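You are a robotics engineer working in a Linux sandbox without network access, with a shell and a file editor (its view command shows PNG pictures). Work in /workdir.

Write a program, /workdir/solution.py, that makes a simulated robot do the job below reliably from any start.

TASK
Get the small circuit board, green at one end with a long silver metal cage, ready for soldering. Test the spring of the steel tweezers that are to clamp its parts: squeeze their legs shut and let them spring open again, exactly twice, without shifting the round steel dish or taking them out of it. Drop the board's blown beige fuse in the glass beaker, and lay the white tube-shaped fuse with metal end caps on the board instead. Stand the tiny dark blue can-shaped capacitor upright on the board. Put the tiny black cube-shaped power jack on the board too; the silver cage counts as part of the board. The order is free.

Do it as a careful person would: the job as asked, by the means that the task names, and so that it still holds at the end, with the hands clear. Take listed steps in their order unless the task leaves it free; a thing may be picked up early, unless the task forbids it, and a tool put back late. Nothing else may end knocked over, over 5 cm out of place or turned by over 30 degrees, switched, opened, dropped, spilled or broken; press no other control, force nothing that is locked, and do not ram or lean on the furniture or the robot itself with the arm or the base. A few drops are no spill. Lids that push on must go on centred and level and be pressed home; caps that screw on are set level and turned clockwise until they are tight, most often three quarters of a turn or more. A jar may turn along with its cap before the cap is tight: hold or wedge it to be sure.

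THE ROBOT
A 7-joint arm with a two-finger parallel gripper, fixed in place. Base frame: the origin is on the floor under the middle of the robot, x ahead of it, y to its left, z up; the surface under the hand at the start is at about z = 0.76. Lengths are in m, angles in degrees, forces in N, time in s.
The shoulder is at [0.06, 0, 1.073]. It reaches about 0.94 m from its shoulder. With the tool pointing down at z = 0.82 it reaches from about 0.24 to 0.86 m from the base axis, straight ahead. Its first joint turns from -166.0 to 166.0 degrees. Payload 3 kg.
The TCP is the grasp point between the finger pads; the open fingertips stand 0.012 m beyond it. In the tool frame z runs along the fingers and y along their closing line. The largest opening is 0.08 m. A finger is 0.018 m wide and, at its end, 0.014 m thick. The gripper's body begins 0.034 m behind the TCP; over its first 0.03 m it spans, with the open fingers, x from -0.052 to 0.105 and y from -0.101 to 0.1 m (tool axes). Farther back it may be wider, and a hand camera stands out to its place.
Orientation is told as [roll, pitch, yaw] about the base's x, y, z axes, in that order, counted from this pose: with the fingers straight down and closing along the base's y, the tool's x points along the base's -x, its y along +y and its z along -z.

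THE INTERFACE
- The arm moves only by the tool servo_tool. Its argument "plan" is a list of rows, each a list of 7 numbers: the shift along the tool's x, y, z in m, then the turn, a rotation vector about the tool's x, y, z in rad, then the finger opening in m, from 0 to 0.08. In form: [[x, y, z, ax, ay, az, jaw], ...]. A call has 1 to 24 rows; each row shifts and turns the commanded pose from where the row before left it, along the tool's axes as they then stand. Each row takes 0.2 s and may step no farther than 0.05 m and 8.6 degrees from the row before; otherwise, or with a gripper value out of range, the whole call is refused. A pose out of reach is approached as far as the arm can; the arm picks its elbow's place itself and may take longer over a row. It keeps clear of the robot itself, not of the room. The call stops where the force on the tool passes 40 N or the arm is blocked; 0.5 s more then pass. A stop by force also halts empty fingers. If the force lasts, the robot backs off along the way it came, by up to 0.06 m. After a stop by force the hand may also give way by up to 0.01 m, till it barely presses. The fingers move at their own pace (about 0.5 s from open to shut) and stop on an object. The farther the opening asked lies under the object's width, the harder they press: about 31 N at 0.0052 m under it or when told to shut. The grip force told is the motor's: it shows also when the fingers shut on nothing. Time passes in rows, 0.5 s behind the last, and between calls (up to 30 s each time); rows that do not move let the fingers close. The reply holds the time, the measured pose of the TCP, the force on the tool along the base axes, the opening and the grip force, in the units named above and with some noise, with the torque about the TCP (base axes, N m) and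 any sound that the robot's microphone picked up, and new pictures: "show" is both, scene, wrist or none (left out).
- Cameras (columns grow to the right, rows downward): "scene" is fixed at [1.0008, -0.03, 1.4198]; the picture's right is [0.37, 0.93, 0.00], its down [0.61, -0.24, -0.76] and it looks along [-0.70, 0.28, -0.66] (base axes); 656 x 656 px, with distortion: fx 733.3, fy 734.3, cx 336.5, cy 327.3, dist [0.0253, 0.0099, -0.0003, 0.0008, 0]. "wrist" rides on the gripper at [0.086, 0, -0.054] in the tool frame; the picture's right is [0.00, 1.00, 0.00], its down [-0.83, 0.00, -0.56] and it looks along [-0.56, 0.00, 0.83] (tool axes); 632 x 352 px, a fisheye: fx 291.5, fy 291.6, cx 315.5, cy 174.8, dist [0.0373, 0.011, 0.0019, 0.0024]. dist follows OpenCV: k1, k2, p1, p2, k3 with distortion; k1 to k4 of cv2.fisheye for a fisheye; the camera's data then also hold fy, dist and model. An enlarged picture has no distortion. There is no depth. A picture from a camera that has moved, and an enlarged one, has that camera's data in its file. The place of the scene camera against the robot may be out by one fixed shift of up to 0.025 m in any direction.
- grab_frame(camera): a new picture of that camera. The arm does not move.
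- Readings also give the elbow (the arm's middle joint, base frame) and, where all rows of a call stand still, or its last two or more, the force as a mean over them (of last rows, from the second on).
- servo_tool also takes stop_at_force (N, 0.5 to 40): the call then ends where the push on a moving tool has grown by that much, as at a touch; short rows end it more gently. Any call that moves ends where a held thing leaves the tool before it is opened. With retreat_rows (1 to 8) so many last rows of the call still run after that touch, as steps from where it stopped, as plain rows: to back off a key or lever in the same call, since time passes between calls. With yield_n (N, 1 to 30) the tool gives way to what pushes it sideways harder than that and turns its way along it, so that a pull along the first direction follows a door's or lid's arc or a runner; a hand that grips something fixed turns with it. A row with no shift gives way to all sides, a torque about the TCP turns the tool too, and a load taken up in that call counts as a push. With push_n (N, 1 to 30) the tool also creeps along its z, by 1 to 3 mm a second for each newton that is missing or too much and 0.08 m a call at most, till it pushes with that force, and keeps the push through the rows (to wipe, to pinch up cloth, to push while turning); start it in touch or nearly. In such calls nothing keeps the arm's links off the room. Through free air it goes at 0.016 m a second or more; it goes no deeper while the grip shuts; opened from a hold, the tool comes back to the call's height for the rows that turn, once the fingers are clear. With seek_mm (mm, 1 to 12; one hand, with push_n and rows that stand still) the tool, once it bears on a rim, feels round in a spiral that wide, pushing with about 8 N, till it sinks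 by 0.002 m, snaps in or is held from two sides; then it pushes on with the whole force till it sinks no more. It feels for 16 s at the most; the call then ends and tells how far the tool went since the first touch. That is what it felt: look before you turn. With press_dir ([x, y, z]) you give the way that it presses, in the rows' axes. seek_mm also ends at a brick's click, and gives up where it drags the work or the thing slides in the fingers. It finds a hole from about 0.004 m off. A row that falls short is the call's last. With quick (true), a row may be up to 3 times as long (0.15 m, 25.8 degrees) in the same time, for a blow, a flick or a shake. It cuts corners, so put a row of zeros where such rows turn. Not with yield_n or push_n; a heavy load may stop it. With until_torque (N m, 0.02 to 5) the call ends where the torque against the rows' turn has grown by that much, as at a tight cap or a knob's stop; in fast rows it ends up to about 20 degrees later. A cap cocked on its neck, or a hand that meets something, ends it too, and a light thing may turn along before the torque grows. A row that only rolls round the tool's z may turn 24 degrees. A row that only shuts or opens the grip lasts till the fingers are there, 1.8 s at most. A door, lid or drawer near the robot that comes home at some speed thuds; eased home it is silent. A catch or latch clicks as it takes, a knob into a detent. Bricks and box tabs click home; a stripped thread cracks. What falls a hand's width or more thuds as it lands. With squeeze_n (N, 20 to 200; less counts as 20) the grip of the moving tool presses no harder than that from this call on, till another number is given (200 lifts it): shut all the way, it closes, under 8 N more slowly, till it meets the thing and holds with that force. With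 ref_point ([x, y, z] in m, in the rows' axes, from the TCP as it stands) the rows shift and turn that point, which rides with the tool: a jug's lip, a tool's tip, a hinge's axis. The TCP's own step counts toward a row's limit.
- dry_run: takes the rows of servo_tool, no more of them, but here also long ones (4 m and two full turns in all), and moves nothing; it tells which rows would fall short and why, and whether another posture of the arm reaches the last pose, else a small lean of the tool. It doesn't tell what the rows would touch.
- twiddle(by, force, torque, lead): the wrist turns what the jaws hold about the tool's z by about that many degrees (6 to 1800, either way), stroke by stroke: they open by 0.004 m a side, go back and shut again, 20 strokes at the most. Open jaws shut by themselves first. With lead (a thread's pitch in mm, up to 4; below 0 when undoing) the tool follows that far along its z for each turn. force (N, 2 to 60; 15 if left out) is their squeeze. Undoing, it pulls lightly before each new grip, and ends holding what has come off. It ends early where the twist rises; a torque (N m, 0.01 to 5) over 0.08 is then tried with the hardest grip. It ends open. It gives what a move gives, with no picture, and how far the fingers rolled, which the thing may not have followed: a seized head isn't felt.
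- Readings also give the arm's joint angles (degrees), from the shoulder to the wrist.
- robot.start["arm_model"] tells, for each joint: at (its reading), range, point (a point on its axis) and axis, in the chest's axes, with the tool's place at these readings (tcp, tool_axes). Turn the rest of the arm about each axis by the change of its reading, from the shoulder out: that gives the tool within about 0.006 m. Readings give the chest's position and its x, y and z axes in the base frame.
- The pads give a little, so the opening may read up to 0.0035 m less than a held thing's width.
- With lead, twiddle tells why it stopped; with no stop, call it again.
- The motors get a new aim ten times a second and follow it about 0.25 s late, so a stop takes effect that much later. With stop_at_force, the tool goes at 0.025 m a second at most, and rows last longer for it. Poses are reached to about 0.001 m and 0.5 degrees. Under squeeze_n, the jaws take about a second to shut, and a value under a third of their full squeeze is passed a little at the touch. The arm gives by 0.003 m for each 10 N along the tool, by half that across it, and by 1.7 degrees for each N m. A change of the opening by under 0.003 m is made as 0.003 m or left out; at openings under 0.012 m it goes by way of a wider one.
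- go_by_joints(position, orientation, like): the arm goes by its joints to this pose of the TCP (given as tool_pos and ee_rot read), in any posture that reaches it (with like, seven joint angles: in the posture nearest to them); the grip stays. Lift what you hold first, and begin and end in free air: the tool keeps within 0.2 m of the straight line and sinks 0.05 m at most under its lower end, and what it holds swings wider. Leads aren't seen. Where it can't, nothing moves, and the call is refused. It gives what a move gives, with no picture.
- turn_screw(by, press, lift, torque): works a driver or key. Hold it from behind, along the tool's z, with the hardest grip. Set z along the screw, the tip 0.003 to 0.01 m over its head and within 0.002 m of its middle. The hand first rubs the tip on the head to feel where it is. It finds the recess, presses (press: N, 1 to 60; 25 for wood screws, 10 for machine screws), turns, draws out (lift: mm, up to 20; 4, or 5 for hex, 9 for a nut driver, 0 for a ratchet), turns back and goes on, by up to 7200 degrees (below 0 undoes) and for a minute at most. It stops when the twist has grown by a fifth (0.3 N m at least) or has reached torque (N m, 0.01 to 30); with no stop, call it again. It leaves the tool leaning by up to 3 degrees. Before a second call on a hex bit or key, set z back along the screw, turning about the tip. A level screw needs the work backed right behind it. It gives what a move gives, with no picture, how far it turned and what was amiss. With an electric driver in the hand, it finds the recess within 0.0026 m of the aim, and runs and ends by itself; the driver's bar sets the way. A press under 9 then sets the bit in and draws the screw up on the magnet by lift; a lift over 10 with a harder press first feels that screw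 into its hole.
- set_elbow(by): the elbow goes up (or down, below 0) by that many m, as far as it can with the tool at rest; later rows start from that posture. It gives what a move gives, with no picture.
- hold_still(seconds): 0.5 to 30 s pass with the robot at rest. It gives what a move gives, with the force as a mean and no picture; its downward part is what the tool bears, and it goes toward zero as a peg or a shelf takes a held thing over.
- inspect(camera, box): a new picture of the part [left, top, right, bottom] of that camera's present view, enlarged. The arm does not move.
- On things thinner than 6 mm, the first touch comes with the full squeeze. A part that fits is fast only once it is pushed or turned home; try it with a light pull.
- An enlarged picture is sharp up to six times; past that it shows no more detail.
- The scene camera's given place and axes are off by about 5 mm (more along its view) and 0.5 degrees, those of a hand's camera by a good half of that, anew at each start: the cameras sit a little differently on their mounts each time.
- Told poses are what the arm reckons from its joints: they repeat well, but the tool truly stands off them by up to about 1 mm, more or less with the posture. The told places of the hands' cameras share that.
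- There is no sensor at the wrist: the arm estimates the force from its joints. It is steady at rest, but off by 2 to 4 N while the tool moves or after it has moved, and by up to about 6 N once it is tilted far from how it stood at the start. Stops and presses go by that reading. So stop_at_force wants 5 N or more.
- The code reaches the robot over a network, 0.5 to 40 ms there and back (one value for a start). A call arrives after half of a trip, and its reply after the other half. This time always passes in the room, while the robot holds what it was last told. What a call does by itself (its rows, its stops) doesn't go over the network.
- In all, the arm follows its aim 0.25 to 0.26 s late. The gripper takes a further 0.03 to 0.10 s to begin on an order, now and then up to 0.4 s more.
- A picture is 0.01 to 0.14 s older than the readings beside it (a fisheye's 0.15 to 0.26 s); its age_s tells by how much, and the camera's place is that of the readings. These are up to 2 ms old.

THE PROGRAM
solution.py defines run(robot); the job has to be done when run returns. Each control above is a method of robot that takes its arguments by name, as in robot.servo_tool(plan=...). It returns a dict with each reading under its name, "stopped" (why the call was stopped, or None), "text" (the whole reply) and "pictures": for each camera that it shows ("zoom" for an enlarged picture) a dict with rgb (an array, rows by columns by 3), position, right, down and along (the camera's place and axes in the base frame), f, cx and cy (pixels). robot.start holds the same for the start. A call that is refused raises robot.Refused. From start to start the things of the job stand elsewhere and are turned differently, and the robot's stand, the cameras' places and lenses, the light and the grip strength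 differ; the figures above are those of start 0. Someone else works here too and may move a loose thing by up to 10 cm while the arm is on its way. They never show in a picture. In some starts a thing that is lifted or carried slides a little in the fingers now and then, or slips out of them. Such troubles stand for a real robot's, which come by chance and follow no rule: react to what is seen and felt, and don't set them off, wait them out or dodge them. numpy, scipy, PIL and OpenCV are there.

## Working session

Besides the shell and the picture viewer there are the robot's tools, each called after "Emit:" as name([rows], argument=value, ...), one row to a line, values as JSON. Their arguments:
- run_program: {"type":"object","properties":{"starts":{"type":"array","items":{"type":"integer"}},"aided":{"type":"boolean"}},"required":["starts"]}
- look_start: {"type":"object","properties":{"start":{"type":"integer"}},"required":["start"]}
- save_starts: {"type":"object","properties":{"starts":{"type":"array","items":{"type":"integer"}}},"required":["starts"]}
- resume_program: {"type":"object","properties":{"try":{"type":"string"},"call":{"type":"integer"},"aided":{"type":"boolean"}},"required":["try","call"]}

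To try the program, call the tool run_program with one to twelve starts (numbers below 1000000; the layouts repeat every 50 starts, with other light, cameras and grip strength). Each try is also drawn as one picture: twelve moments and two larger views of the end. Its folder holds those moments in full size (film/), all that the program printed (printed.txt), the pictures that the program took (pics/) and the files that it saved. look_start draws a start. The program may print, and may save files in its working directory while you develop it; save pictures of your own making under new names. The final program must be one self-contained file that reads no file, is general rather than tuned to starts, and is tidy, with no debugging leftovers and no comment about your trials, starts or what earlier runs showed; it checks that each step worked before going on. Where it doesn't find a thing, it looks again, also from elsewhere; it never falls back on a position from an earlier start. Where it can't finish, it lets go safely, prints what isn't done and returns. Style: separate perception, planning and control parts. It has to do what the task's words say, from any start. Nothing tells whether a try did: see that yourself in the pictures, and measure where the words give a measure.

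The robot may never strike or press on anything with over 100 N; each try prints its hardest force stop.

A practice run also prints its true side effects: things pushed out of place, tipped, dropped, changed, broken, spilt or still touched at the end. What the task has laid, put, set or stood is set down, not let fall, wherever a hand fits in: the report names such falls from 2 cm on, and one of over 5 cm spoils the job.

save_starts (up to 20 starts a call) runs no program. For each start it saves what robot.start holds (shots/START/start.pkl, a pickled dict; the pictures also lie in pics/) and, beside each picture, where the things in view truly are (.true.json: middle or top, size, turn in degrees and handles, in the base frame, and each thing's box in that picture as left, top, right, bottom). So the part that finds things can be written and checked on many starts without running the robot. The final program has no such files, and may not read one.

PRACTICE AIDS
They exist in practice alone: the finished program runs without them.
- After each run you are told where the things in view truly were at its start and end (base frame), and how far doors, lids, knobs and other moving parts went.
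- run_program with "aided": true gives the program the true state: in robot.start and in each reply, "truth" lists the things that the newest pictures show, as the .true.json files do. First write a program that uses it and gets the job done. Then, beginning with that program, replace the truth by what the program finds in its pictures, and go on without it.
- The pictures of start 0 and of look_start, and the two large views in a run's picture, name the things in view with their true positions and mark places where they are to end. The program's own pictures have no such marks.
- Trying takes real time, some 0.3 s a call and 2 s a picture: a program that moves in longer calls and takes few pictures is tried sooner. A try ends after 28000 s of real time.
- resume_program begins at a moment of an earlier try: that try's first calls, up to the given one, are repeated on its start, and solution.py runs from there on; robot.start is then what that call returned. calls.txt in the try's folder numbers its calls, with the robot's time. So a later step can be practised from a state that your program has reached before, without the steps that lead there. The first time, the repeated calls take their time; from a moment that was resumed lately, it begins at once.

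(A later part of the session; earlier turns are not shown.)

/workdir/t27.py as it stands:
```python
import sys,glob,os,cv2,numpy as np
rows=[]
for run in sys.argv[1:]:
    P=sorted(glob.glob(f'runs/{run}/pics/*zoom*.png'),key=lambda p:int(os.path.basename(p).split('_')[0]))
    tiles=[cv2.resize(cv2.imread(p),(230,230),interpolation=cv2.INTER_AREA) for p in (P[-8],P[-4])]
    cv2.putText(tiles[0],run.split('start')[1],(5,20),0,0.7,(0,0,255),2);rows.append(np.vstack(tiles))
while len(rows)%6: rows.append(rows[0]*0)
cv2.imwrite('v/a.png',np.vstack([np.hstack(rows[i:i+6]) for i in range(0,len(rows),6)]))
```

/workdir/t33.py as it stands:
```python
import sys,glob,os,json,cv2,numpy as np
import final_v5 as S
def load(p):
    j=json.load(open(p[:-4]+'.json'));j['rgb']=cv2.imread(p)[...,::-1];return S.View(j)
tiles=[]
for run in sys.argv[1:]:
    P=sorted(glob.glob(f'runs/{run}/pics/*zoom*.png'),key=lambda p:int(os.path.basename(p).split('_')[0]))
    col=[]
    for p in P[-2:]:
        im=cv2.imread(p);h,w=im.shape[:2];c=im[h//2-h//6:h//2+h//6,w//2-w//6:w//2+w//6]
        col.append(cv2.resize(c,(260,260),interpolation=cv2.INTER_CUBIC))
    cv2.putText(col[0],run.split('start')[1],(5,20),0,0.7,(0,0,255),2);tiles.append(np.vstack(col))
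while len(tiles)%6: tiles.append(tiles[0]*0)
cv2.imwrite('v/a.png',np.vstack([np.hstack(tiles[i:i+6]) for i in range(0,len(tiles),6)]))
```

Emit:
run_program(starts=[501,503,505,509,512,514,519,521,526,533,538,548])

```text
start 501: the program ran to its end; ended at 643 s after 306 calls; force stops 0; side effects: none; picture: runs/043_start501/film.png
truly, at the start (base frame, m): tweezers leg middle [0.66, 0.11, 0.778], turned to -0.0 degrees (shut 0.0, open 5.0); beige ceramic fuse middle [0.447, 0.359, 0.769], turned -45.0 degrees; small glass beaker middle [0.192, 0.346, 0.788], turned -58.0 degrees; blue capacitor middle [0.657, 0.303, 0.77], turned 101.0 degrees; card slot board middle [0.461, 0.345, 0.763], turned -45.0 degrees; white ceramic fuse middle [0.479, 0.418, 0.763], turned -166.0 degrees; spare power jack middle [0.608, 0.249, 0.765], turned 105.0 degrees; steel tweezers middle [0.666, 0.113, 0.778], turned -47.0 degrees; steel parts dish middle [0.673, 0.105, 0.781], turned -45.0 degrees
truly, at the end (base frame, m): tweezers leg middle [0.66, 0.11, 0.778], turned to -0.0 degrees (shut 0.0, open 5.0); small glass beaker middle [0.192, 0.346, 0.788], turned -58.0 degrees; blue capacitor middle [0.454, 0.347, 0.776], turned 46.0 degrees; card slot board middle [0.461, 0.345, 0.763], turned -45.0 degrees; white ceramic fuse middle [0.439, 0.362, 0.769], turned -135.0 degrees; spare power jack middle [0.427, 0.377, 0.771], turned 135.0 degrees; steel tweezers middle [0.666, 0.113, 0.778], turned -48.0 degrees; steel parts dish middle [0.673, 0.105, 0.781], turned -46.0 degrees; grey penlight cell middle [0.553, 0.423, 0.767], turned 49.0 degrees
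truly, parts that move: tweezers leg turns from 0 (shut) to 5 (open) degrees: -0 at the start, -0 to 5.3 on the way, -0 at the end; multimeter dial turns from 0 (shut) to 144 (open) degrees: 0 at the start, 0 to 0 on the way, 0 at the end; solder station heat knob turns from 0 (shut) to 180 (open) degrees: 0 at the start, 0 to 0 on the way, 0 at the end; supply volts knob turns from 0 (shut) to 270 (open) degrees: 0 at the start, 0 to 0 on the way, 0 at the end; supply current limit knob turns from 0 (shut) to 270 (open) degrees: 0 at the start, 0 to 0 on the way, 0 at the end; supply power switch turns from 0 (shut) to 40 (open) degrees: -0 at the start, -0 to -0 on the way, -0 at the end
The board is ready for soldering.

start 503: the program ran to its end; ended at 661 s after 311 calls; force stops 0; side effects: none; picture: runs/043_start503/film.png
truly, at the start (base frame, m): tweezers leg middle [0.581, 0.189, 0.778], turned to -0.0 degrees (shut 0.0, open 5.0); beige ceramic fuse middle [0.368, 0.438, 0.769], turned -45.0 degrees; small glass beaker middle [0.204, 0.343, 0.788], turned -82.0 degrees; blue capacitor middle [0.614, 0.295, 0.77], turned 66.0 degrees; card slot board middle [0.382, 0.424, 0.763], turned -45.0 degrees; white ceramic fuse middle [0.462, 0.586, 0.763], turned 159.0 degrees; spare power jack middle [0.326, 0.23, 0.765], turned 93.0 degrees; steel tweezers middle [0.586, 0.192, 0.778], turned -47.0 degrees; steel parts dish middle [0.594, 0.184, 0.781], turned -45.0 degrees
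truly, at the end (base frame, m): tweezers leg middle [0.581, 0.19, 0.778], turned to -0.0 degrees (shut 0.0, open 5.0); beige ceramic fuse middle [0.207, 0.343, 0.772], turned -121.0 degrees; small glass beaker middle [0.204, 0.343, 0.788], turned -82.0 degrees; blue capacitor middle [0.378, 0.423, 0.776], turned 131.0 degrees; card slot board middle [0.382, 0.424, 0.763], turned -45.0 degrees; white ceramic fuse middle [0.36, 0.439, 0.769], turned -135.0 degrees; spare power jack middle [0.347, 0.454, 0.771], turned -150.0 degrees; steel tweezers middle [0.587, 0.192, 0.778], turned -49.0 degrees; steel parts dish middle [0.594, 0.184, 0.781], turned -46.0 degrees; power resistor middle [0.643, 0.332, 0.765], turned -35.0 degrees
truly, parts that move: tweezers leg turns from 0 (shut) to 5 (open) degrees: -0 at the start, -0 to 5.3 on the way, -0 at the end; multimeter dial turns from 0 (shut) to 144 (open) degrees: 0 at the start, 0 to 0 on the way, 0 at the end; solder station heat knob turns from 0 (shut) to 180 (open) degrees: 0 at the start, 0 to 0 on the way, 0 at the end; supply volts knob turns from 0 (shut) to 270 (open) degrees: 0 at the start, 0 to 0 on the way, 0 at the end; supply current limit knob turns from 0 (shut) to 270 (open) degrees: 0 at the start, 0 to 0 on the way, 0 at the end; supply power switch turns from 0 (shut) to 40 (open) degrees: -0 at the start, -0 to -0 on the way, -0 at the end
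The board is ready for soldering.

start 505: the program ran to its end; ended at 647 s after 308 calls; force stops 0; side effects: none; picture: runs/043_start505/film.png
truly, at the start (base frame, m): tweezers leg middle [0.648, 0.122, 0.778], turned to -0.0 degrees (shut 0.0, open 5.0); beige ceramic fuse middle [0.435, 0.371, 0.769], turned -45.0 degrees; small glass beaker middle [0.457, 0.207, 0.788], turned 128.0 degrees; blue capacitor middle [0.572, 0.304, 0.77], turned -98.0 degrees; card slot board middle [0.449, 0.357, 0.763], turned -45.0 degrees; white ceramic fuse middle [0.552, 0.34, 0.763], turned 25.0 degrees; spare power jack middle [0.434, 0.262, 0.765], turned -105.0 degrees; steel tweezers middle [0.653, 0.125, 0.778], turned -47.0 degrees; steel parts dish middle [0.661, 0.117, 0.781], turned -45.0 degrees; power resistor middle [0.711, 0.265, 0.765], turned -35.0 degrees
truly, at the end (base frame, m): tweezers leg middle [0.648, 0.123, 0.778], turned to -0.0 degrees (shut 0.0, open 5.0); beige ceramic fuse middle [0.459, 0.205, 0.772], turned -140.0 degrees; small glass beaker middle [0.457, 0.207, 0.788], turned 128.0 degrees; blue capacitor middle [0.443, 0.359, 0.776], turned -158.0 degrees; card slot board middle [0.449, 0.357, 0.763], turned -45.0 degrees; white ceramic fuse middle [0.427, 0.372, 0.769], turned 45.0 degrees; spare power jack middle [0.412, 0.389, 0.771], turned 150.0 degrees; steel tweezers middle [0.654, 0.125, 0.778], turned -48.0 degrees; steel parts dish middle [0.661, 0.117, 0.781], turned -46.0 degrees
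truly, parts that move: tweezers leg turns from 0 (shut) to 5 (open) degrees: -0 at the start, -0 to 5.3 on the way, -0 at the end; supply volts knob turns from 0 (shut) to 270 (open) degrees: 0 at the start, 0 to 0 on the way, 0 at the end; solder station heat knob turns from 0 (shut) to 180 (open) degrees: 0 at the start, 0 to 0 on the way, 0 at the end; supply current limit knob turns from 0 (shut) to 270 (open) degrees: 0 at the start, 0 to 0 on the way, 0 at the end; supply power switch turns from 0 (shut) to 40 (open) degrees: -0 at the start, -0 to -0 on the way, -0 at the end
The board is ready for soldering.

start 509: the program ran to its end; ended at 652 s after 305 calls; force stops 0; side effects: none; picture: runs/043_start509/film.png
truly, at the start (base frame, m): tweezers leg middle [0.559, 0.211, 0.778], turned to -0.0 degrees (shut 0.0, open 5.0); beige ceramic fuse middle [0.346, 0.46, 0.769], turned -45.0 degrees; small glass beaker middle [0.341, 0.307, 0.788], turned -110.0 degrees; blue capacitor middle [0.687, 0.263, 0.77], turned -143.0 degrees; card slot board middle [0.36, 0.446, 0.763], turned -45.0 degrees; white ceramic fuse middle [0.712, 0.376, 0.763], turned -172.0 degrees; spare power jack middle [0.46, 0.393, 0.765], turned 168.0 degrees; coin cell middle [0.331, 0.588, 0.762], turned -45.0 degrees; black test lead middle [0.096, 0.674, 0.767]; red test lead plug middle [0.011, 0.683, 0.794], turned -46.0 degrees; black test lead plug middle [-0.002, 0.697, 0.794], turned -46.0 degrees; blue penlight cell middle [0.402, 0.574, 0.767], turned 35.0 degrees; spare processor chip middle [0.346, 0.637, 0.762], turned -39.0 degrees; grey penlight cell middle [0.452, 0.524, 0.767], turned 49.0 degrees; multimeter dial middle [0.029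, 0.73, 0.79], turned to 0.0 degrees (shut 0.0, open 144.0); black test probe middle [0.273, 0.71, 0.765], turned -136.0 degrees
truly, at the end (base frame, m): tweezers leg middle [0.558, 0.212, 0.778], turned to -0.0 degrees (shut 0.0, open 5.0); beige ceramic fuse middle [0.34, 0.306, 0.772], turned -135.0 degrees; small glass beaker middle [0.341, 0.307, 0.788], turned -110.0 degrees; blue capacitor middle [0.354, 0.447, 0.776], turned -44.0 degrees; card slot board middle [0.36, 0.446, 0.763], turned -45.0 degrees; white ceramic fuse middle [0.339, 0.464, 0.769], turned -135.0 degrees; spare power jack middle [0.324, 0.477, 0.771], turned -135.0 degrees; grey penlight cell middle [0.452, 0.524, 0.767], turned 49.0 degrees; blue penlight cell middle [0.402, 0.574, 0.767], turned 35.0 degrees; coin cell middle [0.331, 0.588, 0.762], turned -45.0 degrees
truly, parts that move: tweezers leg turns from 0 (shut) to 5 (open) degrees: -0 at the start, -0 to 5.3 on the way, -0 at the end; multimeter dial turns from 0 (shut) to 144 (open) degrees: 0 at the start, 0 to 0 on the way, 0 at the end; brush slider slides from 0 (shut) to 19 (open) mm: 0 at the start, 0 to 0 on the way, 0 at the end; solder station heat knob turns from 0 (shut) to 180 (open) degrees: 0 at the start, 0 to 0 on the way, 0 at the end; supply volts knob turns from 0 (shut) to 270 (open) degrees: 0 at the start, 0 to 0 on the way, 0 at the end; supply current limit knob turns from 0 (shut) to 270 (open) degrees: 0 at the start, 0 to 0 on the way, 0 at the end; supply power switch turns from 0 (shut) to 40 (open) degrees: -0 at the start, -0 to -0 on the way, -0 at the end; middle left parts cabinet drawer slides from 0 (shut) to 125 (open) mm: 0 at the start, 0 to 0 on the way, 0 at the end
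The board is ready for soldering.

start 512: the program ran to its end; ended at 863 s after 383 calls; force stops 0; side effects: none; picture: runs/043_start512/film.png
truly, at the start (base frame, m): tweezers leg middle [0.662, 0.108, 0.778], turned to -0.0 degrees (shut 0.0, open 5.0); beige ceramic fuse middle [0.449, 0.357, 0.769], turned -45.0 degrees; small glass beaker middle [0.283, 0.416, 0.788], turned 73.0 degrees; blue capacitor middle [0.688, 0.421, 0.77], turned -168.0 degrees; card slot board middle [0.463, 0.343, 0.763], turned -45.0 degrees; white ceramic fuse middle [0.781, 0.359, 0.763], turned 148.0 degrees; spare power jack middle [0.526, 0.243, 0.765], turned 81.0 degrees; coin cell middle [0.435, 0.484, 0.762], turned -45.0 degrees; grey penlight cell middle [0.555, 0.421, 0.767], turned 49.0 degrees; blue penlight cell middle [0.506, 0.47, 0.767], turned 35.0 degrees; spare processor chip middle [0.449, 0.534, 0.762], turned -39.0 degrees; supply volts knob middle [0.691, 0.472, 0.826], turned to 0.0 degrees (shut 0.0, open 270.0); steel tweezers middle [0.668, 0.11, 0.778], turned -47.0 degrees
truly, at the end (base frame, m): tweezers leg middle [0.662, 0.109, 0.778], turned to -0.0 degrees (shut 0.0, open 5.0); beige ceramic fuse middle [0.283, 0.416, 0.772], turned -120.0 degrees; small glass beaker middle [0.283, 0.416, 0.788], turned 73.0 degrees; blue capacitor middle [0.457, 0.343, 0.776], turned 150.0 degrees; card slot board middle [0.463, 0.343, 0.763], turned -45.0 degrees; white ceramic fuse middle [0.439, 0.361, 0.769], turned 40.0 degrees; spare power jack middle [0.429, 0.378, 0.771], turned -150.0 degrees; coin cell middle [0.435, 0.484, 0.762], turned -45.0 degrees; blue penlight cell middle [0.506, 0.47, 0.767], turned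 35.0 degrees; grey penlight cell middle [0.555, 0.421, 0.767], turned 49.0 degrees; spare processor chip middle [0.449, 0.534, 0.762], turned -39.0 degrees
truly, parts that move: tweezers leg turns from 0 (shut) to 5 (open) degrees: -0 at the start, -0 to 5.3 on the way, -0 at the end; supply volts knob turns from 0 (shut) to 270 (open) degrees: 0 at the start, 0 to 0 on the way, 0 at the end; multimeter dial turns from 0 (shut) to 144 (open) degrees: 0 at the start, 0 to 0 on the way, 0 at the end; brush slider slides from 0 (shut) to 19 (open) mm: 0 at the start, 0 to 0 on the way, 0 at the end; solder station heat knob turns from 0 (shut) to 180 (open) degrees: 0 at the start, 0 to 0 on the way, 0 at the end; supply current limit knob turns from 0 (shut) to 270 (open) degrees: 0 at the start, 0 to 0 on the way, 0 at the end; supply power switch turns from 0 (shut) to 40 (open) degrees: -0 at the start, -0 to -0 on the way, -0 at the end; top left parts cabinet drawer slides from 0 (shut) to 125 (open) mm: 0 at the start, 0 to 0 on the way, 0 at the end
Lost sight of the white fuse; looking again.
Trouble in move_part: the hand came down on something
Lost sight of the capacitor; looking again.
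The board is ready for soldering.

start 514: the program ran to its end; ended at 663 s after 308 calls; force stops 0; side effects: none; picture: runs/043_start514/film.png
truly, at the start (base frame, m): tweezers leg middle [0.629, 0.212, 0.778], turned to -0.0 degrees (shut 0.0, open 5.0); beige ceramic fuse middle [0.416, 0.461, 0.769], turned -45.0 degrees; small glass beaker middle [0.232, 0.506, 0.788], turned 172.0 degrees; blue capacitor middle [0.762, 0.19, 0.77], turned 72.0 degrees; card slot board middle [0.43, 0.447, 0.763], turned -45.0 degrees; white ceramic fuse middle [0.727, 0.381, 0.763], turned -68.0 degrees; spare power jack middle [0.363, 0.398, 0.765], turned -32.0 degrees; coin cell middle [0.401, 0.588, 0.762], turned -45.0 degrees
truly, at the end (base frame, m): tweezers leg middle [0.629, 0.213, 0.778], turned to -0.0 degrees (shut 0.0, open 5.0); small glass beaker middle [0.232, 0.506, 0.788], turned 172.0 degrees; blue capacitor middle [0.424, 0.447, 0.776], turned 173.0 degrees; card slot board middle [0.43, 0.447, 0.763], turned -45.0 degrees; white ceramic fuse middle [0.409, 0.466, 0.769], turned -135.0 degrees; spare power jack middle [0.394, 0.479, 0.771], turned 45.0 degrees; grey penlight cell middle [0.522, 0.525, 0.767], turned 49.0 degrees
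truly, parts that move: tweezers leg turns from 0 (shut) to 5 (open) degrees: -0 at the start, -0 to 5.3 on the way, -0 at the end; multimeter dial turns from 0 (shut) to 144 (open) degrees: 0 at the start, 0 to 0 on the way, 0 at the end; brush slider slides from 0 (shut) to 19 (open) mm: 0 at the start, 0 to 0 on the way, 0 at the end; supply volts knob turns from 0 (shut) to 270 (open) degrees: 0 at the start, 0 to 0 on the way, 0 at the end; supply current limit knob turns from 0 (shut) to 270 (open) degrees: 0 at the start, 0 to 0 on the way, 0 at the end; supply power switch turns from 0 (shut) to 40 (open) degrees: -0 at the start, -0 to -0 on the way, -0 at the end; solder station heat knob turns from 0 (shut) to 180 (open) degrees: 0 at the start, 0 to 0 on the way, 0 at the end; top left parts cabinet drawer slides from 0 (shut) to 125 (open) mm: 0 at the start, 0 to 0 on the way, 0 at the end
The board is ready for soldering.

start 519: the program ran to its end; ended at 725 s after 343 calls; force stops 0; side effects: none; picture: runs/043_start519/film.png
truly, at the start (base frame, m): tweezers leg middle [0.567, 0.161, 0.778], turned to -0.0 degrees (shut 0.0, open 5.0); beige ceramic fuse middle [0.354, 0.41, 0.769], turned -45.0 degrees; small glass beaker middle [0.271, 0.496, 0.788], turned 3.0 degrees; blue capacitor middle [0.729, 0.182, 0.77], turned 82.0 degrees; card slot board middle [0.368, 0.396, 0.763], turned -45.0 degrees; white ceramic fuse middle [0.548, 0.409, 0.763], turned 143.0 degrees; spare power jack middle [0.439, 0.135, 0.765], turned -79.0 degrees; grey penlight cell middle [0.46, 0.474, 0.767], turned 49.0 degrees; blue penlight cell middle [0.41, 0.523, 0.767], turned 35.0 degrees; coin cell middle [0.339, 0.537,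 0.762], turned -45.0 degrees; spare processor chip middle [0.354, 0.587, 0.762], turned -39.0 degrees; soldering iron cord middle [0.564, 0.564, 0.766]; power resistor middle [0.629, 0.304, 0.765], turned -35.0 degrees; steel tweezers middle [0.572, 0.163, 0.778], turned -47.0 degrees; supply volts knob middle [0.727, 0.437, 0.826], turned to 0.0 degrees (shut 0.0, open 270.0); steel parts dish middle [0.58, 0.156, 0.781], turned -45.0 degrees
truly, at the end (base frame, m): tweezers leg middle [0.566, 0.161, 0.778], turned to -0.0 degrees (shut 0.0, open 5.0); small glass beaker middle [0.271, 0.496, 0.788], turned 3.0 degrees; blue capacitor middle [0.361, 0.397, 0.776], turned 23.0 degrees; card slot board middle [0.368, 0.396, 0.763], turned -45.0 degrees; white ceramic fuse middle [0.346, 0.412, 0.769], turned -105.0 degrees; spare power jack middle [0.329, 0.43, 0.771], turned 30.0 degrees; steel tweezers middle [0.572, 0.163, 0.778], turned -48.0 degrees; steel parts dish middle [0.58, 0.156, 0.781], turned -45.0 degrees; grey penlight cell middle [0.46, 0.474, 0.767], turned 49.0 degrees; power resistor middle [0.629, 0.304, 0.765], turned -35.0 degrees
truly, parts that move: tweezers leg turns from 0 (shut) to 5 (open) degrees: -0 at the start, -0 to 5.3 on the way, -0 at the end; supply volts knob turns from 0 (shut) to 270 (open) degrees: 0 at the start, 0 to 0 on the way, 0 at the end; multimeter dial turns from 0 (shut) to 144 (open) degrees: 0 at the start, 0 to 0 on the way, 0 at the end; solder station heat knob turns from 0 (shut) to 180 (open) degrees: 0 at the start, 0 to 0 on the way, 0 at the end; supply current limit knob turns from 0 (shut) to 270 (open) degrees: 0 at the start, 0 to 0 on the way, 0 at the end; supply power switch turns from 0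 (shut) to 40 (open) degrees: -0 at the start, -0 to -0 on the way, -0 at the end; top left parts cabinet drawer slides from 0 (shut) to 125 (open) mm: 0 at the start, 0 to 0 on the way, 0 at the end
Trouble in move_part: the jaws did not close on the power jack
The board is ready for soldering.

start 521: the program ran to its end; ended at 663 s after 309 calls; force stops 0; side effects: none; picture: runs/043_start521/film.png
truly, at the start (base frame, m): tweezers leg middle [0.588, 0.252, 0.778], turned to -0.0 degrees (shut 0.0, open 5.0); beige ceramic fuse middle [0.375, 0.501, 0.769], turned -45.0 degrees; small glass beaker middle [0.295, 0.352, 0.788], turned 76.0 degrees; blue capacitor middle [0.701, 0.522, 0.77], turned -101.0 degrees; card slot board middle [0.389, 0.487, 0.763], turned -45.0 degrees; white ceramic fuse middle [0.582, 0.443, 0.763], turned 82.0 degrees; spare power jack middle [0.493, 0.422, 0.765], turned -98.0 degrees; steel parts dish middle [0.602, 0.247, 0.781], turned -45.0 degrees; steel tweezers middle [0.594, 0.255, 0.778], turned -47.0 degrees
truly, at the end (base frame, m): tweezers leg middle [0.588, 0.253, 0.778], turned to -0.0 degrees (shut 0.0, open 5.0); beige ceramic fuse middle [0.297, 0.35, 0.772], turned -134.0 degrees; small glass beaker middle [0.295, 0.352, 0.788], turned 76.0 degrees; blue capacitor middle [0.385, 0.488, 0.776], turned 12.0 degrees; card slot board middle [0.39, 0.487, 0.763], turned -45.0 degrees; white ceramic fuse middle [0.367, 0.504, 0.769], turned 45.0 degrees; spare power jack middle [0.353, 0.518, 0.771], turned 45.0 degrees; steel tweezers middle [0.594, 0.255, 0.778], turned -48.0 degrees; steel parts dish middle [0.602, 0.247, 0.781], turned -45.0 degrees
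truly, parts that move: tweezers leg turns from 0 (shut) to 5 (open) degrees: -0 at the start, -0 to 5.3 on the way, -0 at the end; multimeter dial turns from 0 (shut) to 144 (open) degrees: 0 at the start, 0 to 0 on the way, 0 at the end; brush slider slides from 0 (shut) to 19 (open) mm: 0 at the start, 0 to 0 on the way, 0 at the end; supply volts knob turns from 0 (shut) to 270 (open) degrees: 0 at the start, 0 to 0 on the way, 0 at the end; supply current limit knob turns from 0 (shut) to 270 (open) degrees: 0 at the start, 0 to 0 on the way, 0 at the end; supply power switch turns from 0 (shut) to 40 (open) degrees: -0 at the start, -0 to -0 on the way, -0 at the end; solder station heat knob turns from 0 (shut) to 180 (open) degrees: 0 at the start, 0 to 0 on the way, 0 at the end
The board is ready for soldering.

start 526: the program ran to its end; ended at 652 s after 311 calls; force stops 0; side effects: none; picture: runs/043_start526/film.png
truly, at the start (base frame, m): tweezers leg middle [0.54, -0.237, 0.778], turned to -0.0 degrees (shut 0.0, open 5.0); beige ceramic fuse middle [0.566, 0.09, 0.769], turned -90.0 degrees; small glass beaker middle [0.47, 0.084, 0.788], turned 114.0 degrees; blue capacitor middle [0.719, -0.309, 0.77], turned 75.0 degrees; card slot board middle [0.566, 0.07, 0.763], turned -90.0 degrees; white ceramic fuse middle [0.757, 0.068, 0.763], turned -17.0 degrees; spare power jack middle [0.572, -0.045, 0.765], turned 105.0 degrees; steel tweezers middle [0.546, -0.239, 0.778], turned -92.0 degrees; steel parts dish middle [0.546, -0.25, 0.781], turned -90.0 degrees; grey penlight cell middle [0.686, 0.06, 0.767], turned 4.0 degrees; blue penlight cell middle [0.686, 0.13, 0.767], turned -10.0 degrees; power resistor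 middle [0.686, -0.18, 0.765], turned -80.0 degrees; coin cell middle [0.646, 0.19, 0.762], turned -90.0 degrees
truly, at the end (base frame, m): tweezers leg middle [0.54, -0.237, 0.778], turned to -0.0 degrees (shut 0.0, open 5.0); beige ceramic fuse middle [0.476, 0.086, 0.772], turned -71.0 degrees; small glass beaker middle [0.47, 0.084, 0.788], turned 114.0 degrees; blue capacitor middle [0.57, 0.071, 0.776], turned 40.0 degrees; card slot board middle [0.566, 0.07, 0.763], turned -90.0 degrees; white ceramic fuse middle [0.564, 0.096, 0.769], turned 180.0 degrees; spare power jack middle [0.563, 0.12, 0.771], turned 150.0 degrees; coin cell middle [0.646, 0.19, 0.762], turned -90.0 degrees; grey penlight cell middle [0.686, 0.06, 0.767], turned 4.0 degrees; blue penlight cell middle [0.686, 0.13, 0.767], turned -10.0 degrees; spare processor chip middle [0.691, 0.215, 0.762], turned -84.0 degrees
truly, parts that move: tweezers leg turns from 0 (shut) to 5 (open) degrees: -0 at the start, -0 to 5.3 on the way, -0 at the end; multimeter dial turns from 0 (shut) to 144 (open) degrees: 0 at the start, 0 to 0 on the way, 0 at the end; brush slider slides from 0 (shut) to 19 (open) mm: 0 at the start, 0 to 0 on the way, 0 at the end; solder station heat knob turns from 0 (shut) to 180 (open) degrees: 0 at the start, 0 to 0 on the way, 0 at the end; supply volts knob turns from 0 (shut) to 270 (open) degrees: 0 at the start, 0 to 0 on the way, 0 at the end; supply current limit knob turns from 0 (shut) to 270 (open) degrees: 0 at the start, 0 to 0 on the way, 0 at the end; supply power switch turns from 0 (shut) to 40 (open) degrees: -0 at the start, -0 to -0 on the way, -0 at the end; top left parts cabinet drawer slides from 0 (shut) to 125 (open) mm: 0 at the start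, 0 to 0 on the way, 0 at the end
The board is ready for soldering.

start 533: the program ran to its end; ended at 662 s after 312 calls; force stops 0; side effects: none; picture: runs/043_start533/film.png
truly, at the start (base frame, m): tweezers leg middle [0.594, 0.105, 0.778], turned to -0.0 degrees (shut 0.0, open 5.0); beige ceramic fuse middle [0.381, 0.354, 0.769], turned -45.0 degrees; small glass beaker middle [0.219, 0.441, 0.788], turned -179.0 degrees; blue capacitor middle [0.741, 0.091, 0.77], turned 99.0 degrees; card slot board middle [0.395, 0.34, 0.763], turned -45.0 degrees; white ceramic fuse middle [0.58, 0.29, 0.763], turned 168.0 degrees; spare power jack middle [0.29, 0.19, 0.765], turned 154.0 degrees; coin cell middle [0.367, 0.482, 0.762], turned -45.0 degrees; blue penlight cell middle [0.438, 0.468, 0.767], turned 35.0 degrees; spare processor chip middle [0.381, 0.531, 0.762], turned -39.0 degrees; grey penlight cell middle [0.487, 0.418, 0.767], turned 49.0 degrees; soldering iron cord middle [0.528, 0.529, 0.766]; black test probe middle [0.238, 0.675, 0.765], turned -136.0 degrees; red test probe middle [0.213, 0.7, 0.765], turned -136.0 degrees; black test lead middle [0.06, 0.639, 0.767]; solder station heat knob middle [0.497, 0.687, 0.788], turned to 0.0 degrees (shut 0.0, open 180.0)
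truly, at the end (base frame, m): tweezers leg middle [0.594, 0.106, 0.778], turned to -0.0 degrees (shut 0.0, open 5.0); small glass beaker middle [0.219, 0.441, 0.788], turned -179.0 degrees; blue capacitor middle [0.389, 0.342, 0.776], turned 67.0 degrees; card slot board middle [0.395, 0.34, 0.763], turned -45.0 degrees; white ceramic fuse middle [0.374, 0.356, 0.769], turned -135.0 degrees; spare power jack middle [0.36, 0.372, 0.771], turned -150.0 degrees; steel tweezers middle [0.6, 0.108, 0.778], turned -48.0 degrees; steel parts dish middle [0.607, 0.1, 0.781], turned -46.0 degrees; grey penlight cell middle [0.487, 0.418, 0.767], turned 49.0 degrees; power resistor middle [0.657, 0.248, 0.765], turned -35.0 degrees; supply volts knob middle [0.691, 0.402, 0.826], turned to 0.0 degrees (shut 0.0, open 270.0)
truly, parts that move: tweezers leg turns from 0 (shut) to 5 (open) degrees: -0 at the start, -0 to 5.3 on the way, -0 at the end; solder station heat knob turns from 0 (shut) to 180 (open) degrees: 0 at the start, 0 to 0 on the way, 0 at the end; multimeter dial turns from 0 (shut) to 144 (open) degrees: 0 at the start, 0 to 0 on the way, 0 at the end; supply volts knob turns from 0 (shut) to 270 (open) degrees: 0 at the start, 0 to 0 on the way, 0 at the end; supply current limit knob turns from 0 (shut) to 270 (open) degrees: 0 at the start, 0 to 0 on the way, 0 at the end; supply power switch turns from 0 (shut) to 40 (open) degrees: -0 at the start, -0 to -0 on the way, -0 at the end; middle left parts cabinet drawer slides from 0 (shut) to 125 (open) mm: 0 at the start, 0 to 0 on the way, 0 at the end; top left parts cabinet drawer slides from 0 (shut) to 125 (open) mm: 0 at the start, 0 to 0 on the way, 0 at the end
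The board is ready for soldering.

start 538: the program ran to its end; ended at 651 s after 306 calls; force stops 0; side effects: none; picture: runs/043_start538/film.png
truly, at the start (base frame, m): tweezers leg middle [0.624, 0.145, 0.778], turned to -0.0 degrees (shut 0.0, open 5.0); beige ceramic fuse middle [0.412, 0.395, 0.769], turned -45.0 degrees; small glass beaker middle [0.345, 0.311, 0.788], turned -49.0 degrees; blue capacitor middle [0.457, 0.454, 0.77], turned 138.0 degrees; card slot board middle [0.426, 0.38, 0.763], turned -45.0 degrees; white ceramic fuse middle [0.765, 0.231, 0.763], turned 73.0 degrees; spare power jack middle [0.591, 0.256, 0.765], turned 146.0 degrees; coin cell middle [0.397, 0.522, 0.762], turned -45.0 degrees; blue penlight cell middle [0.468, 0.508, 0.767], turned 35.0 degrees; grey penlight cell middle [0.518, 0.458, 0.767], turned 49.0 degrees; spare processor chip middle [0.412, 0.571, 0.762], turned -39.0 degrees
truly, at the end (base frame, m): tweezers leg middle [0.625, 0.146, 0.778], turned to -0.0 degrees (shut 0.0, open 5.0); beige ceramic fuse middle [0.345, 0.312, 0.772], turned -135.0 degrees; small glass beaker middle [0.345, 0.311, 0.788], turned -49.0 degrees; blue capacitor middle [0.423, 0.378, 0.776], turned -174.0 degrees; card slot board middle [0.426, 0.38, 0.763], turned -45.0 degrees; white ceramic fuse middle [0.403, 0.397, 0.769], turned 29.0 degrees; spare power jack middle [0.387, 0.415, 0.771], turned -75.0 degrees; coin cell middle [0.397, 0.522, 0.762], turned -45.0 degrees; grey penlight cell middle [0.518, 0.458, 0.767], turned 49.0 degrees; blue penlight cell middle [0.468, 0.508, 0.767], turned 35.0 degrees; spare processor chip middle [0.412, 0.571, 0.762], turned -39.0 degrees
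truly, parts that move: tweezers leg turns from 0 (shut) to 5 (open) degrees: -0 at the start, -0 to 5.3 on the way, -0 at the end; multimeter dial turns from 0 (shut) to 144 (open) degrees: 0 at the start, 0 to 0 on the way, 0 at the end; brush slider slides from 0 (shut) to 19 (open) mm: 0 at the start, 0 to 0 on the way, 0 at the end; supply volts knob turns from 0 (shut) to 270 (open) degrees: 0 at the start, 0 to 0 on the way, 0 at the end; supply power switch turns from 0 (shut) to 40 (open) degrees: -0 at the start, -0 to -0 on the way, -0 at the end; supply current limit knob turns from 0 (shut) to 270 (open) degrees: 0 at the start, 0 to 0 on the way, 0 at the end; solder station heat knob turns from 0 (shut) to 180 (open) degrees: 0 at the start, 0 to 0 on the way, 0 at the end; top left parts cabinet drawer slides from 0 (shut) to 125 (open) mm: 0 at the start, 0 to 0 on the way, 0 at the end
The board is ready for soldering.

start 548: the program ran to its end; ended at 672 s after 313 calls; force stops 0; side effects: none; picture: runs/043_start548/film.png
truly, at the start (base frame, m): tweezers leg middle [0.623, 0.147, 0.778], turned to -0.0 degrees (shut 0.0, open 5.0); beige ceramic fuse middle [0.41, 0.396, 0.769], turned -45.0 degrees; small glass beaker middle [0.201, 0.359, 0.788], turned -172.0 degrees; blue capacitor middle [0.459, 0.419, 0.77], turned -129.0 degrees; card slot board middle [0.424, 0.382, 0.763], turned -45.0 degrees; white ceramic fuse middle [0.79, 0.3, 0.763], turned 112.0 degrees; spare power jack middle [0.358, 0.171, 0.765], turned 83.0 degrees; grey penlight cell middle [0.516, 0.46, 0.767], turned 49.0 degrees; blue penlight cell middle [0.467, 0.509, 0.767], turned 35.0 degrees; steel tweezers middle [0.629,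 0.15, 0.778], turned -47.0 degrees; coin cell middle [0.396, 0.523, 0.762], turned -45.0 degrees; steel parts dish middle [0.636, 0.142, 0.781], turned -45.0 degrees; supply volts knob middle [0.691, 0.472, 0.826], turned to 0.0 degrees (shut 0.0, open 270.0)
truly, at the end (base frame, m): tweezers leg middle [0.623, 0.147, 0.778], turned to -0.0 degrees (shut 0.0, open 5.0); small glass beaker middle [0.201, 0.359, 0.788], turned -172.0 degrees; blue capacitor middle [0.418, 0.383, 0.776], turned -49.0 degrees; card slot board middle [0.424, 0.382, 0.763], turned -45.0 degrees; white ceramic fuse middle [0.404, 0.399, 0.769], turned 45.0 degrees; spare power jack middle [0.388, 0.414, 0.771], turned -150.0 degrees; steel tweezers middle [0.628, 0.149, 0.778], turned -48.0 degrees; steel parts dish middle [0.636, 0.142, 0.781], turned -45.0 degrees
truly, parts that move: tweezers leg turns from 0 (shut) to 5 (open) degrees: -0 at the start, -0 to 5.3 on the way, -0 at the end; supply volts knob turns from 0 (shut) to 270 (open) degrees: 0 at the start, 0 to 0 on the way, 0 at the end; supply current limit knob turns from 0 (shut) to 270 (open) degrees: 0 at the start, 0 to 0 on the way, 0 at the end; supply power switch turns from 0 (shut) to 40 (open) degrees: -0 at the start, -0 to -0 on the way, -0 at the end; top left parts cabinet drawer slides from 0 (shut) to 125 (open) mm: 0 at the start, 0 to 0 on the way, 0 at the end; middle left parts cabinet drawer slides from 0 (shut) to 125 (open) mm: 0 at the start, 0 to 0 on the way, 0 at the end; solder station heat knob turns from 0 (shut) to 180 (open) degrees: 0 at the start, 0 to 0 on the way, 0 at the end
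The board is ready for soldering.
```

```bash
cd /workdir && cmp solution.py final_v6.py && cmp solution.py runs/043_start548/solution.py && echo same; R=$(cd runs; ls -d 043_start*); python t27.py $R && cp v/a.png v/beak.png; python t33.py $R && cp v/a.png v/caps.png; for r in runs/043_start*; do echo $r $(grep -c "hold_still" $r/calls.txt); done
```

```text
same
runs/043_start501 4
runs/043_start503 4
runs/043_start505 4
runs/043_start509 4
runs/043_start512 4
runs/043_start514 4
runs/043_start519 4
runs/043_start521 4
runs/043_start526 4
runs/043_start533 4
runs/043_start538 4
runs/043_start548 4
```

View /workdir/v/beak.png

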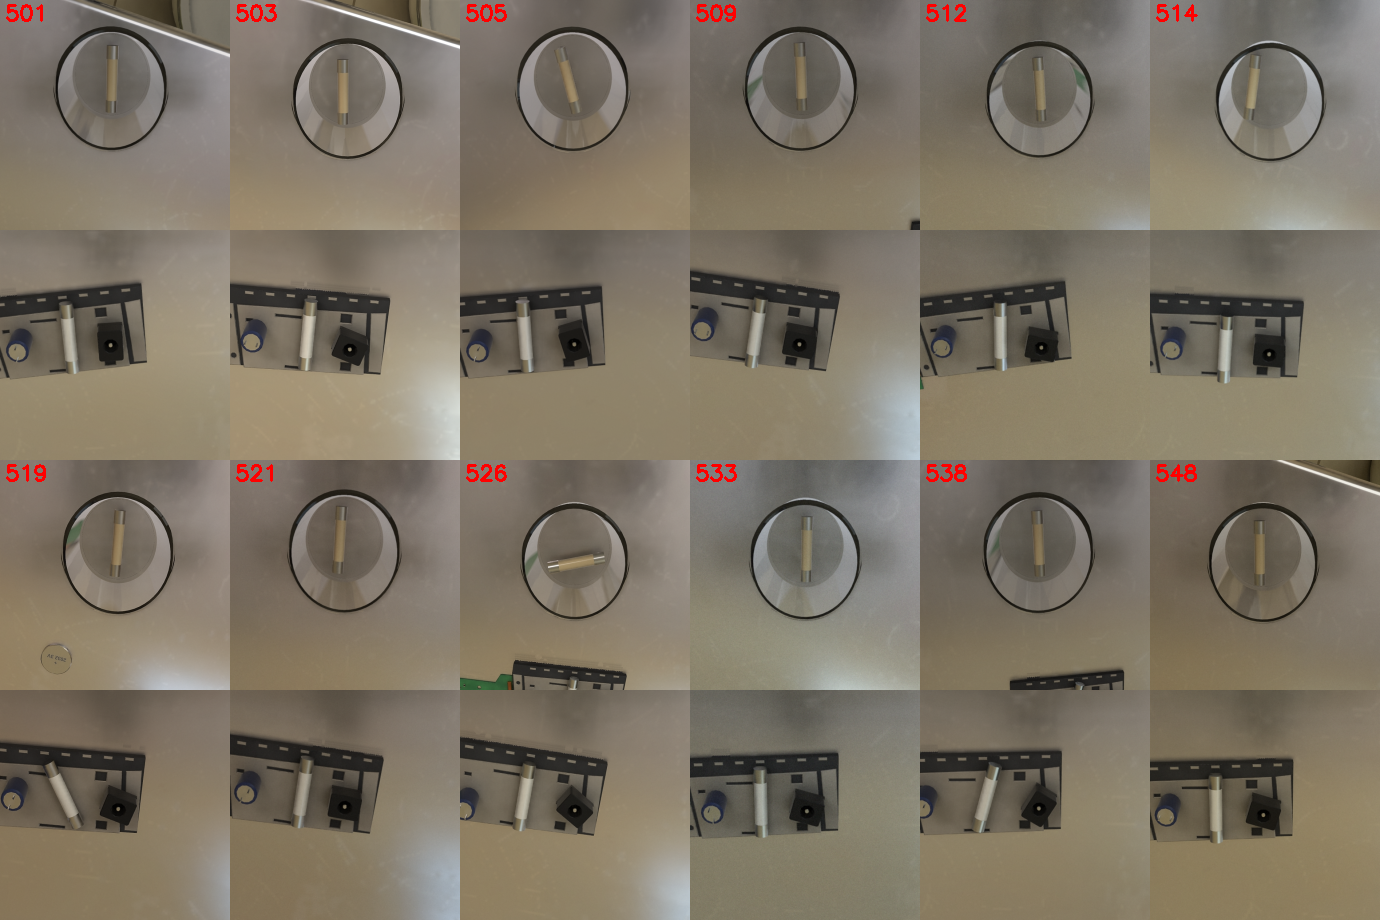

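View /workdir/v/caps.png

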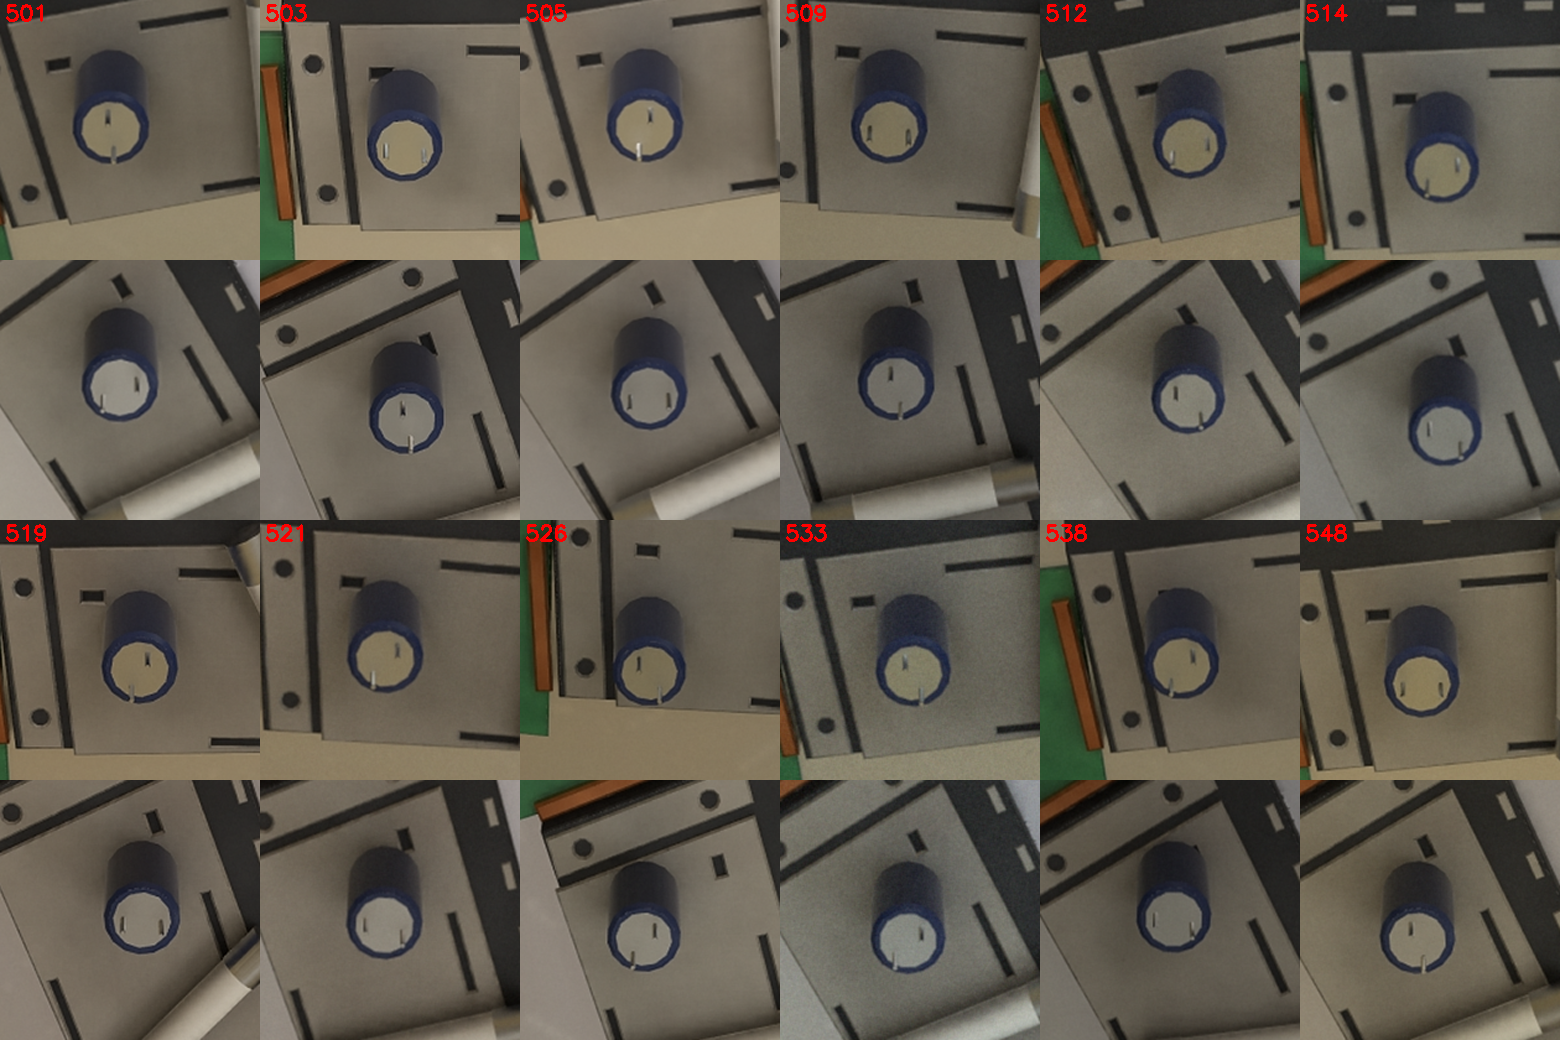

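```bash
cd /workdir && python lint.py; awk 'length>120' solution.py | wc -l; grep -n -E "open\(|pickle|imwrite|imread|truth|np\.load|TODO|debug|trial" solution.py; grep -n "print(" solution.py; grep -n "^ *#" solution.py | grep -v -- "-----"; cmp solution.py runs/042_start507/solution.py && echo "same file as in both batches"
```

```text
0
576:            trial, placed = x[:6] * units, replace(board, pos=board.pos + x[6:9] / 1000, yaw=board.yaw + x[9])
577:            misses = [view.remounted(trial).on_plane(pixels, placed.pos[2]) - placed.outline(view)[0][::8]
579:            misses += [view.remounted(trial).on_plane(pixel, pos[2]) - pos for view, pixel, pos in finger_marks]
1524:                print(f"Trouble in {step.__name__}: {trouble}")
1618:            print(f"Lost sight of the {thing.name}; looking again.")
1746:    print("Not done: " + "; ".join(faults) + "." if faults else "The board is ready for soldering.")
32:# Geometry
144:# Perception: what the things look like
368:# The frame of the tweezers lies where their legs meet when shut, with x toward their tips.
376:# Perception: finding shapes in pictures
588:# Perception: what stands in the way
669:# Planning: the things of the job and what is known of them
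808:# Planning: where the hand can go
818:# A turned hand stands out toward the tall things at the back of the bench, so it looks from higher up.
821:# The hand as boxes in the tool frame: low corner, high corner, and the room wanted around it.
1125:# Control
1287:# The job: looking for things
1348:        # The plates beyond the cage's seams have nearly the outline of a fuse, so only a clear fit counts there.
1459:            # Their long edges do not tell the place along them.
1480:# The job: its steps
same file as in both batches
```

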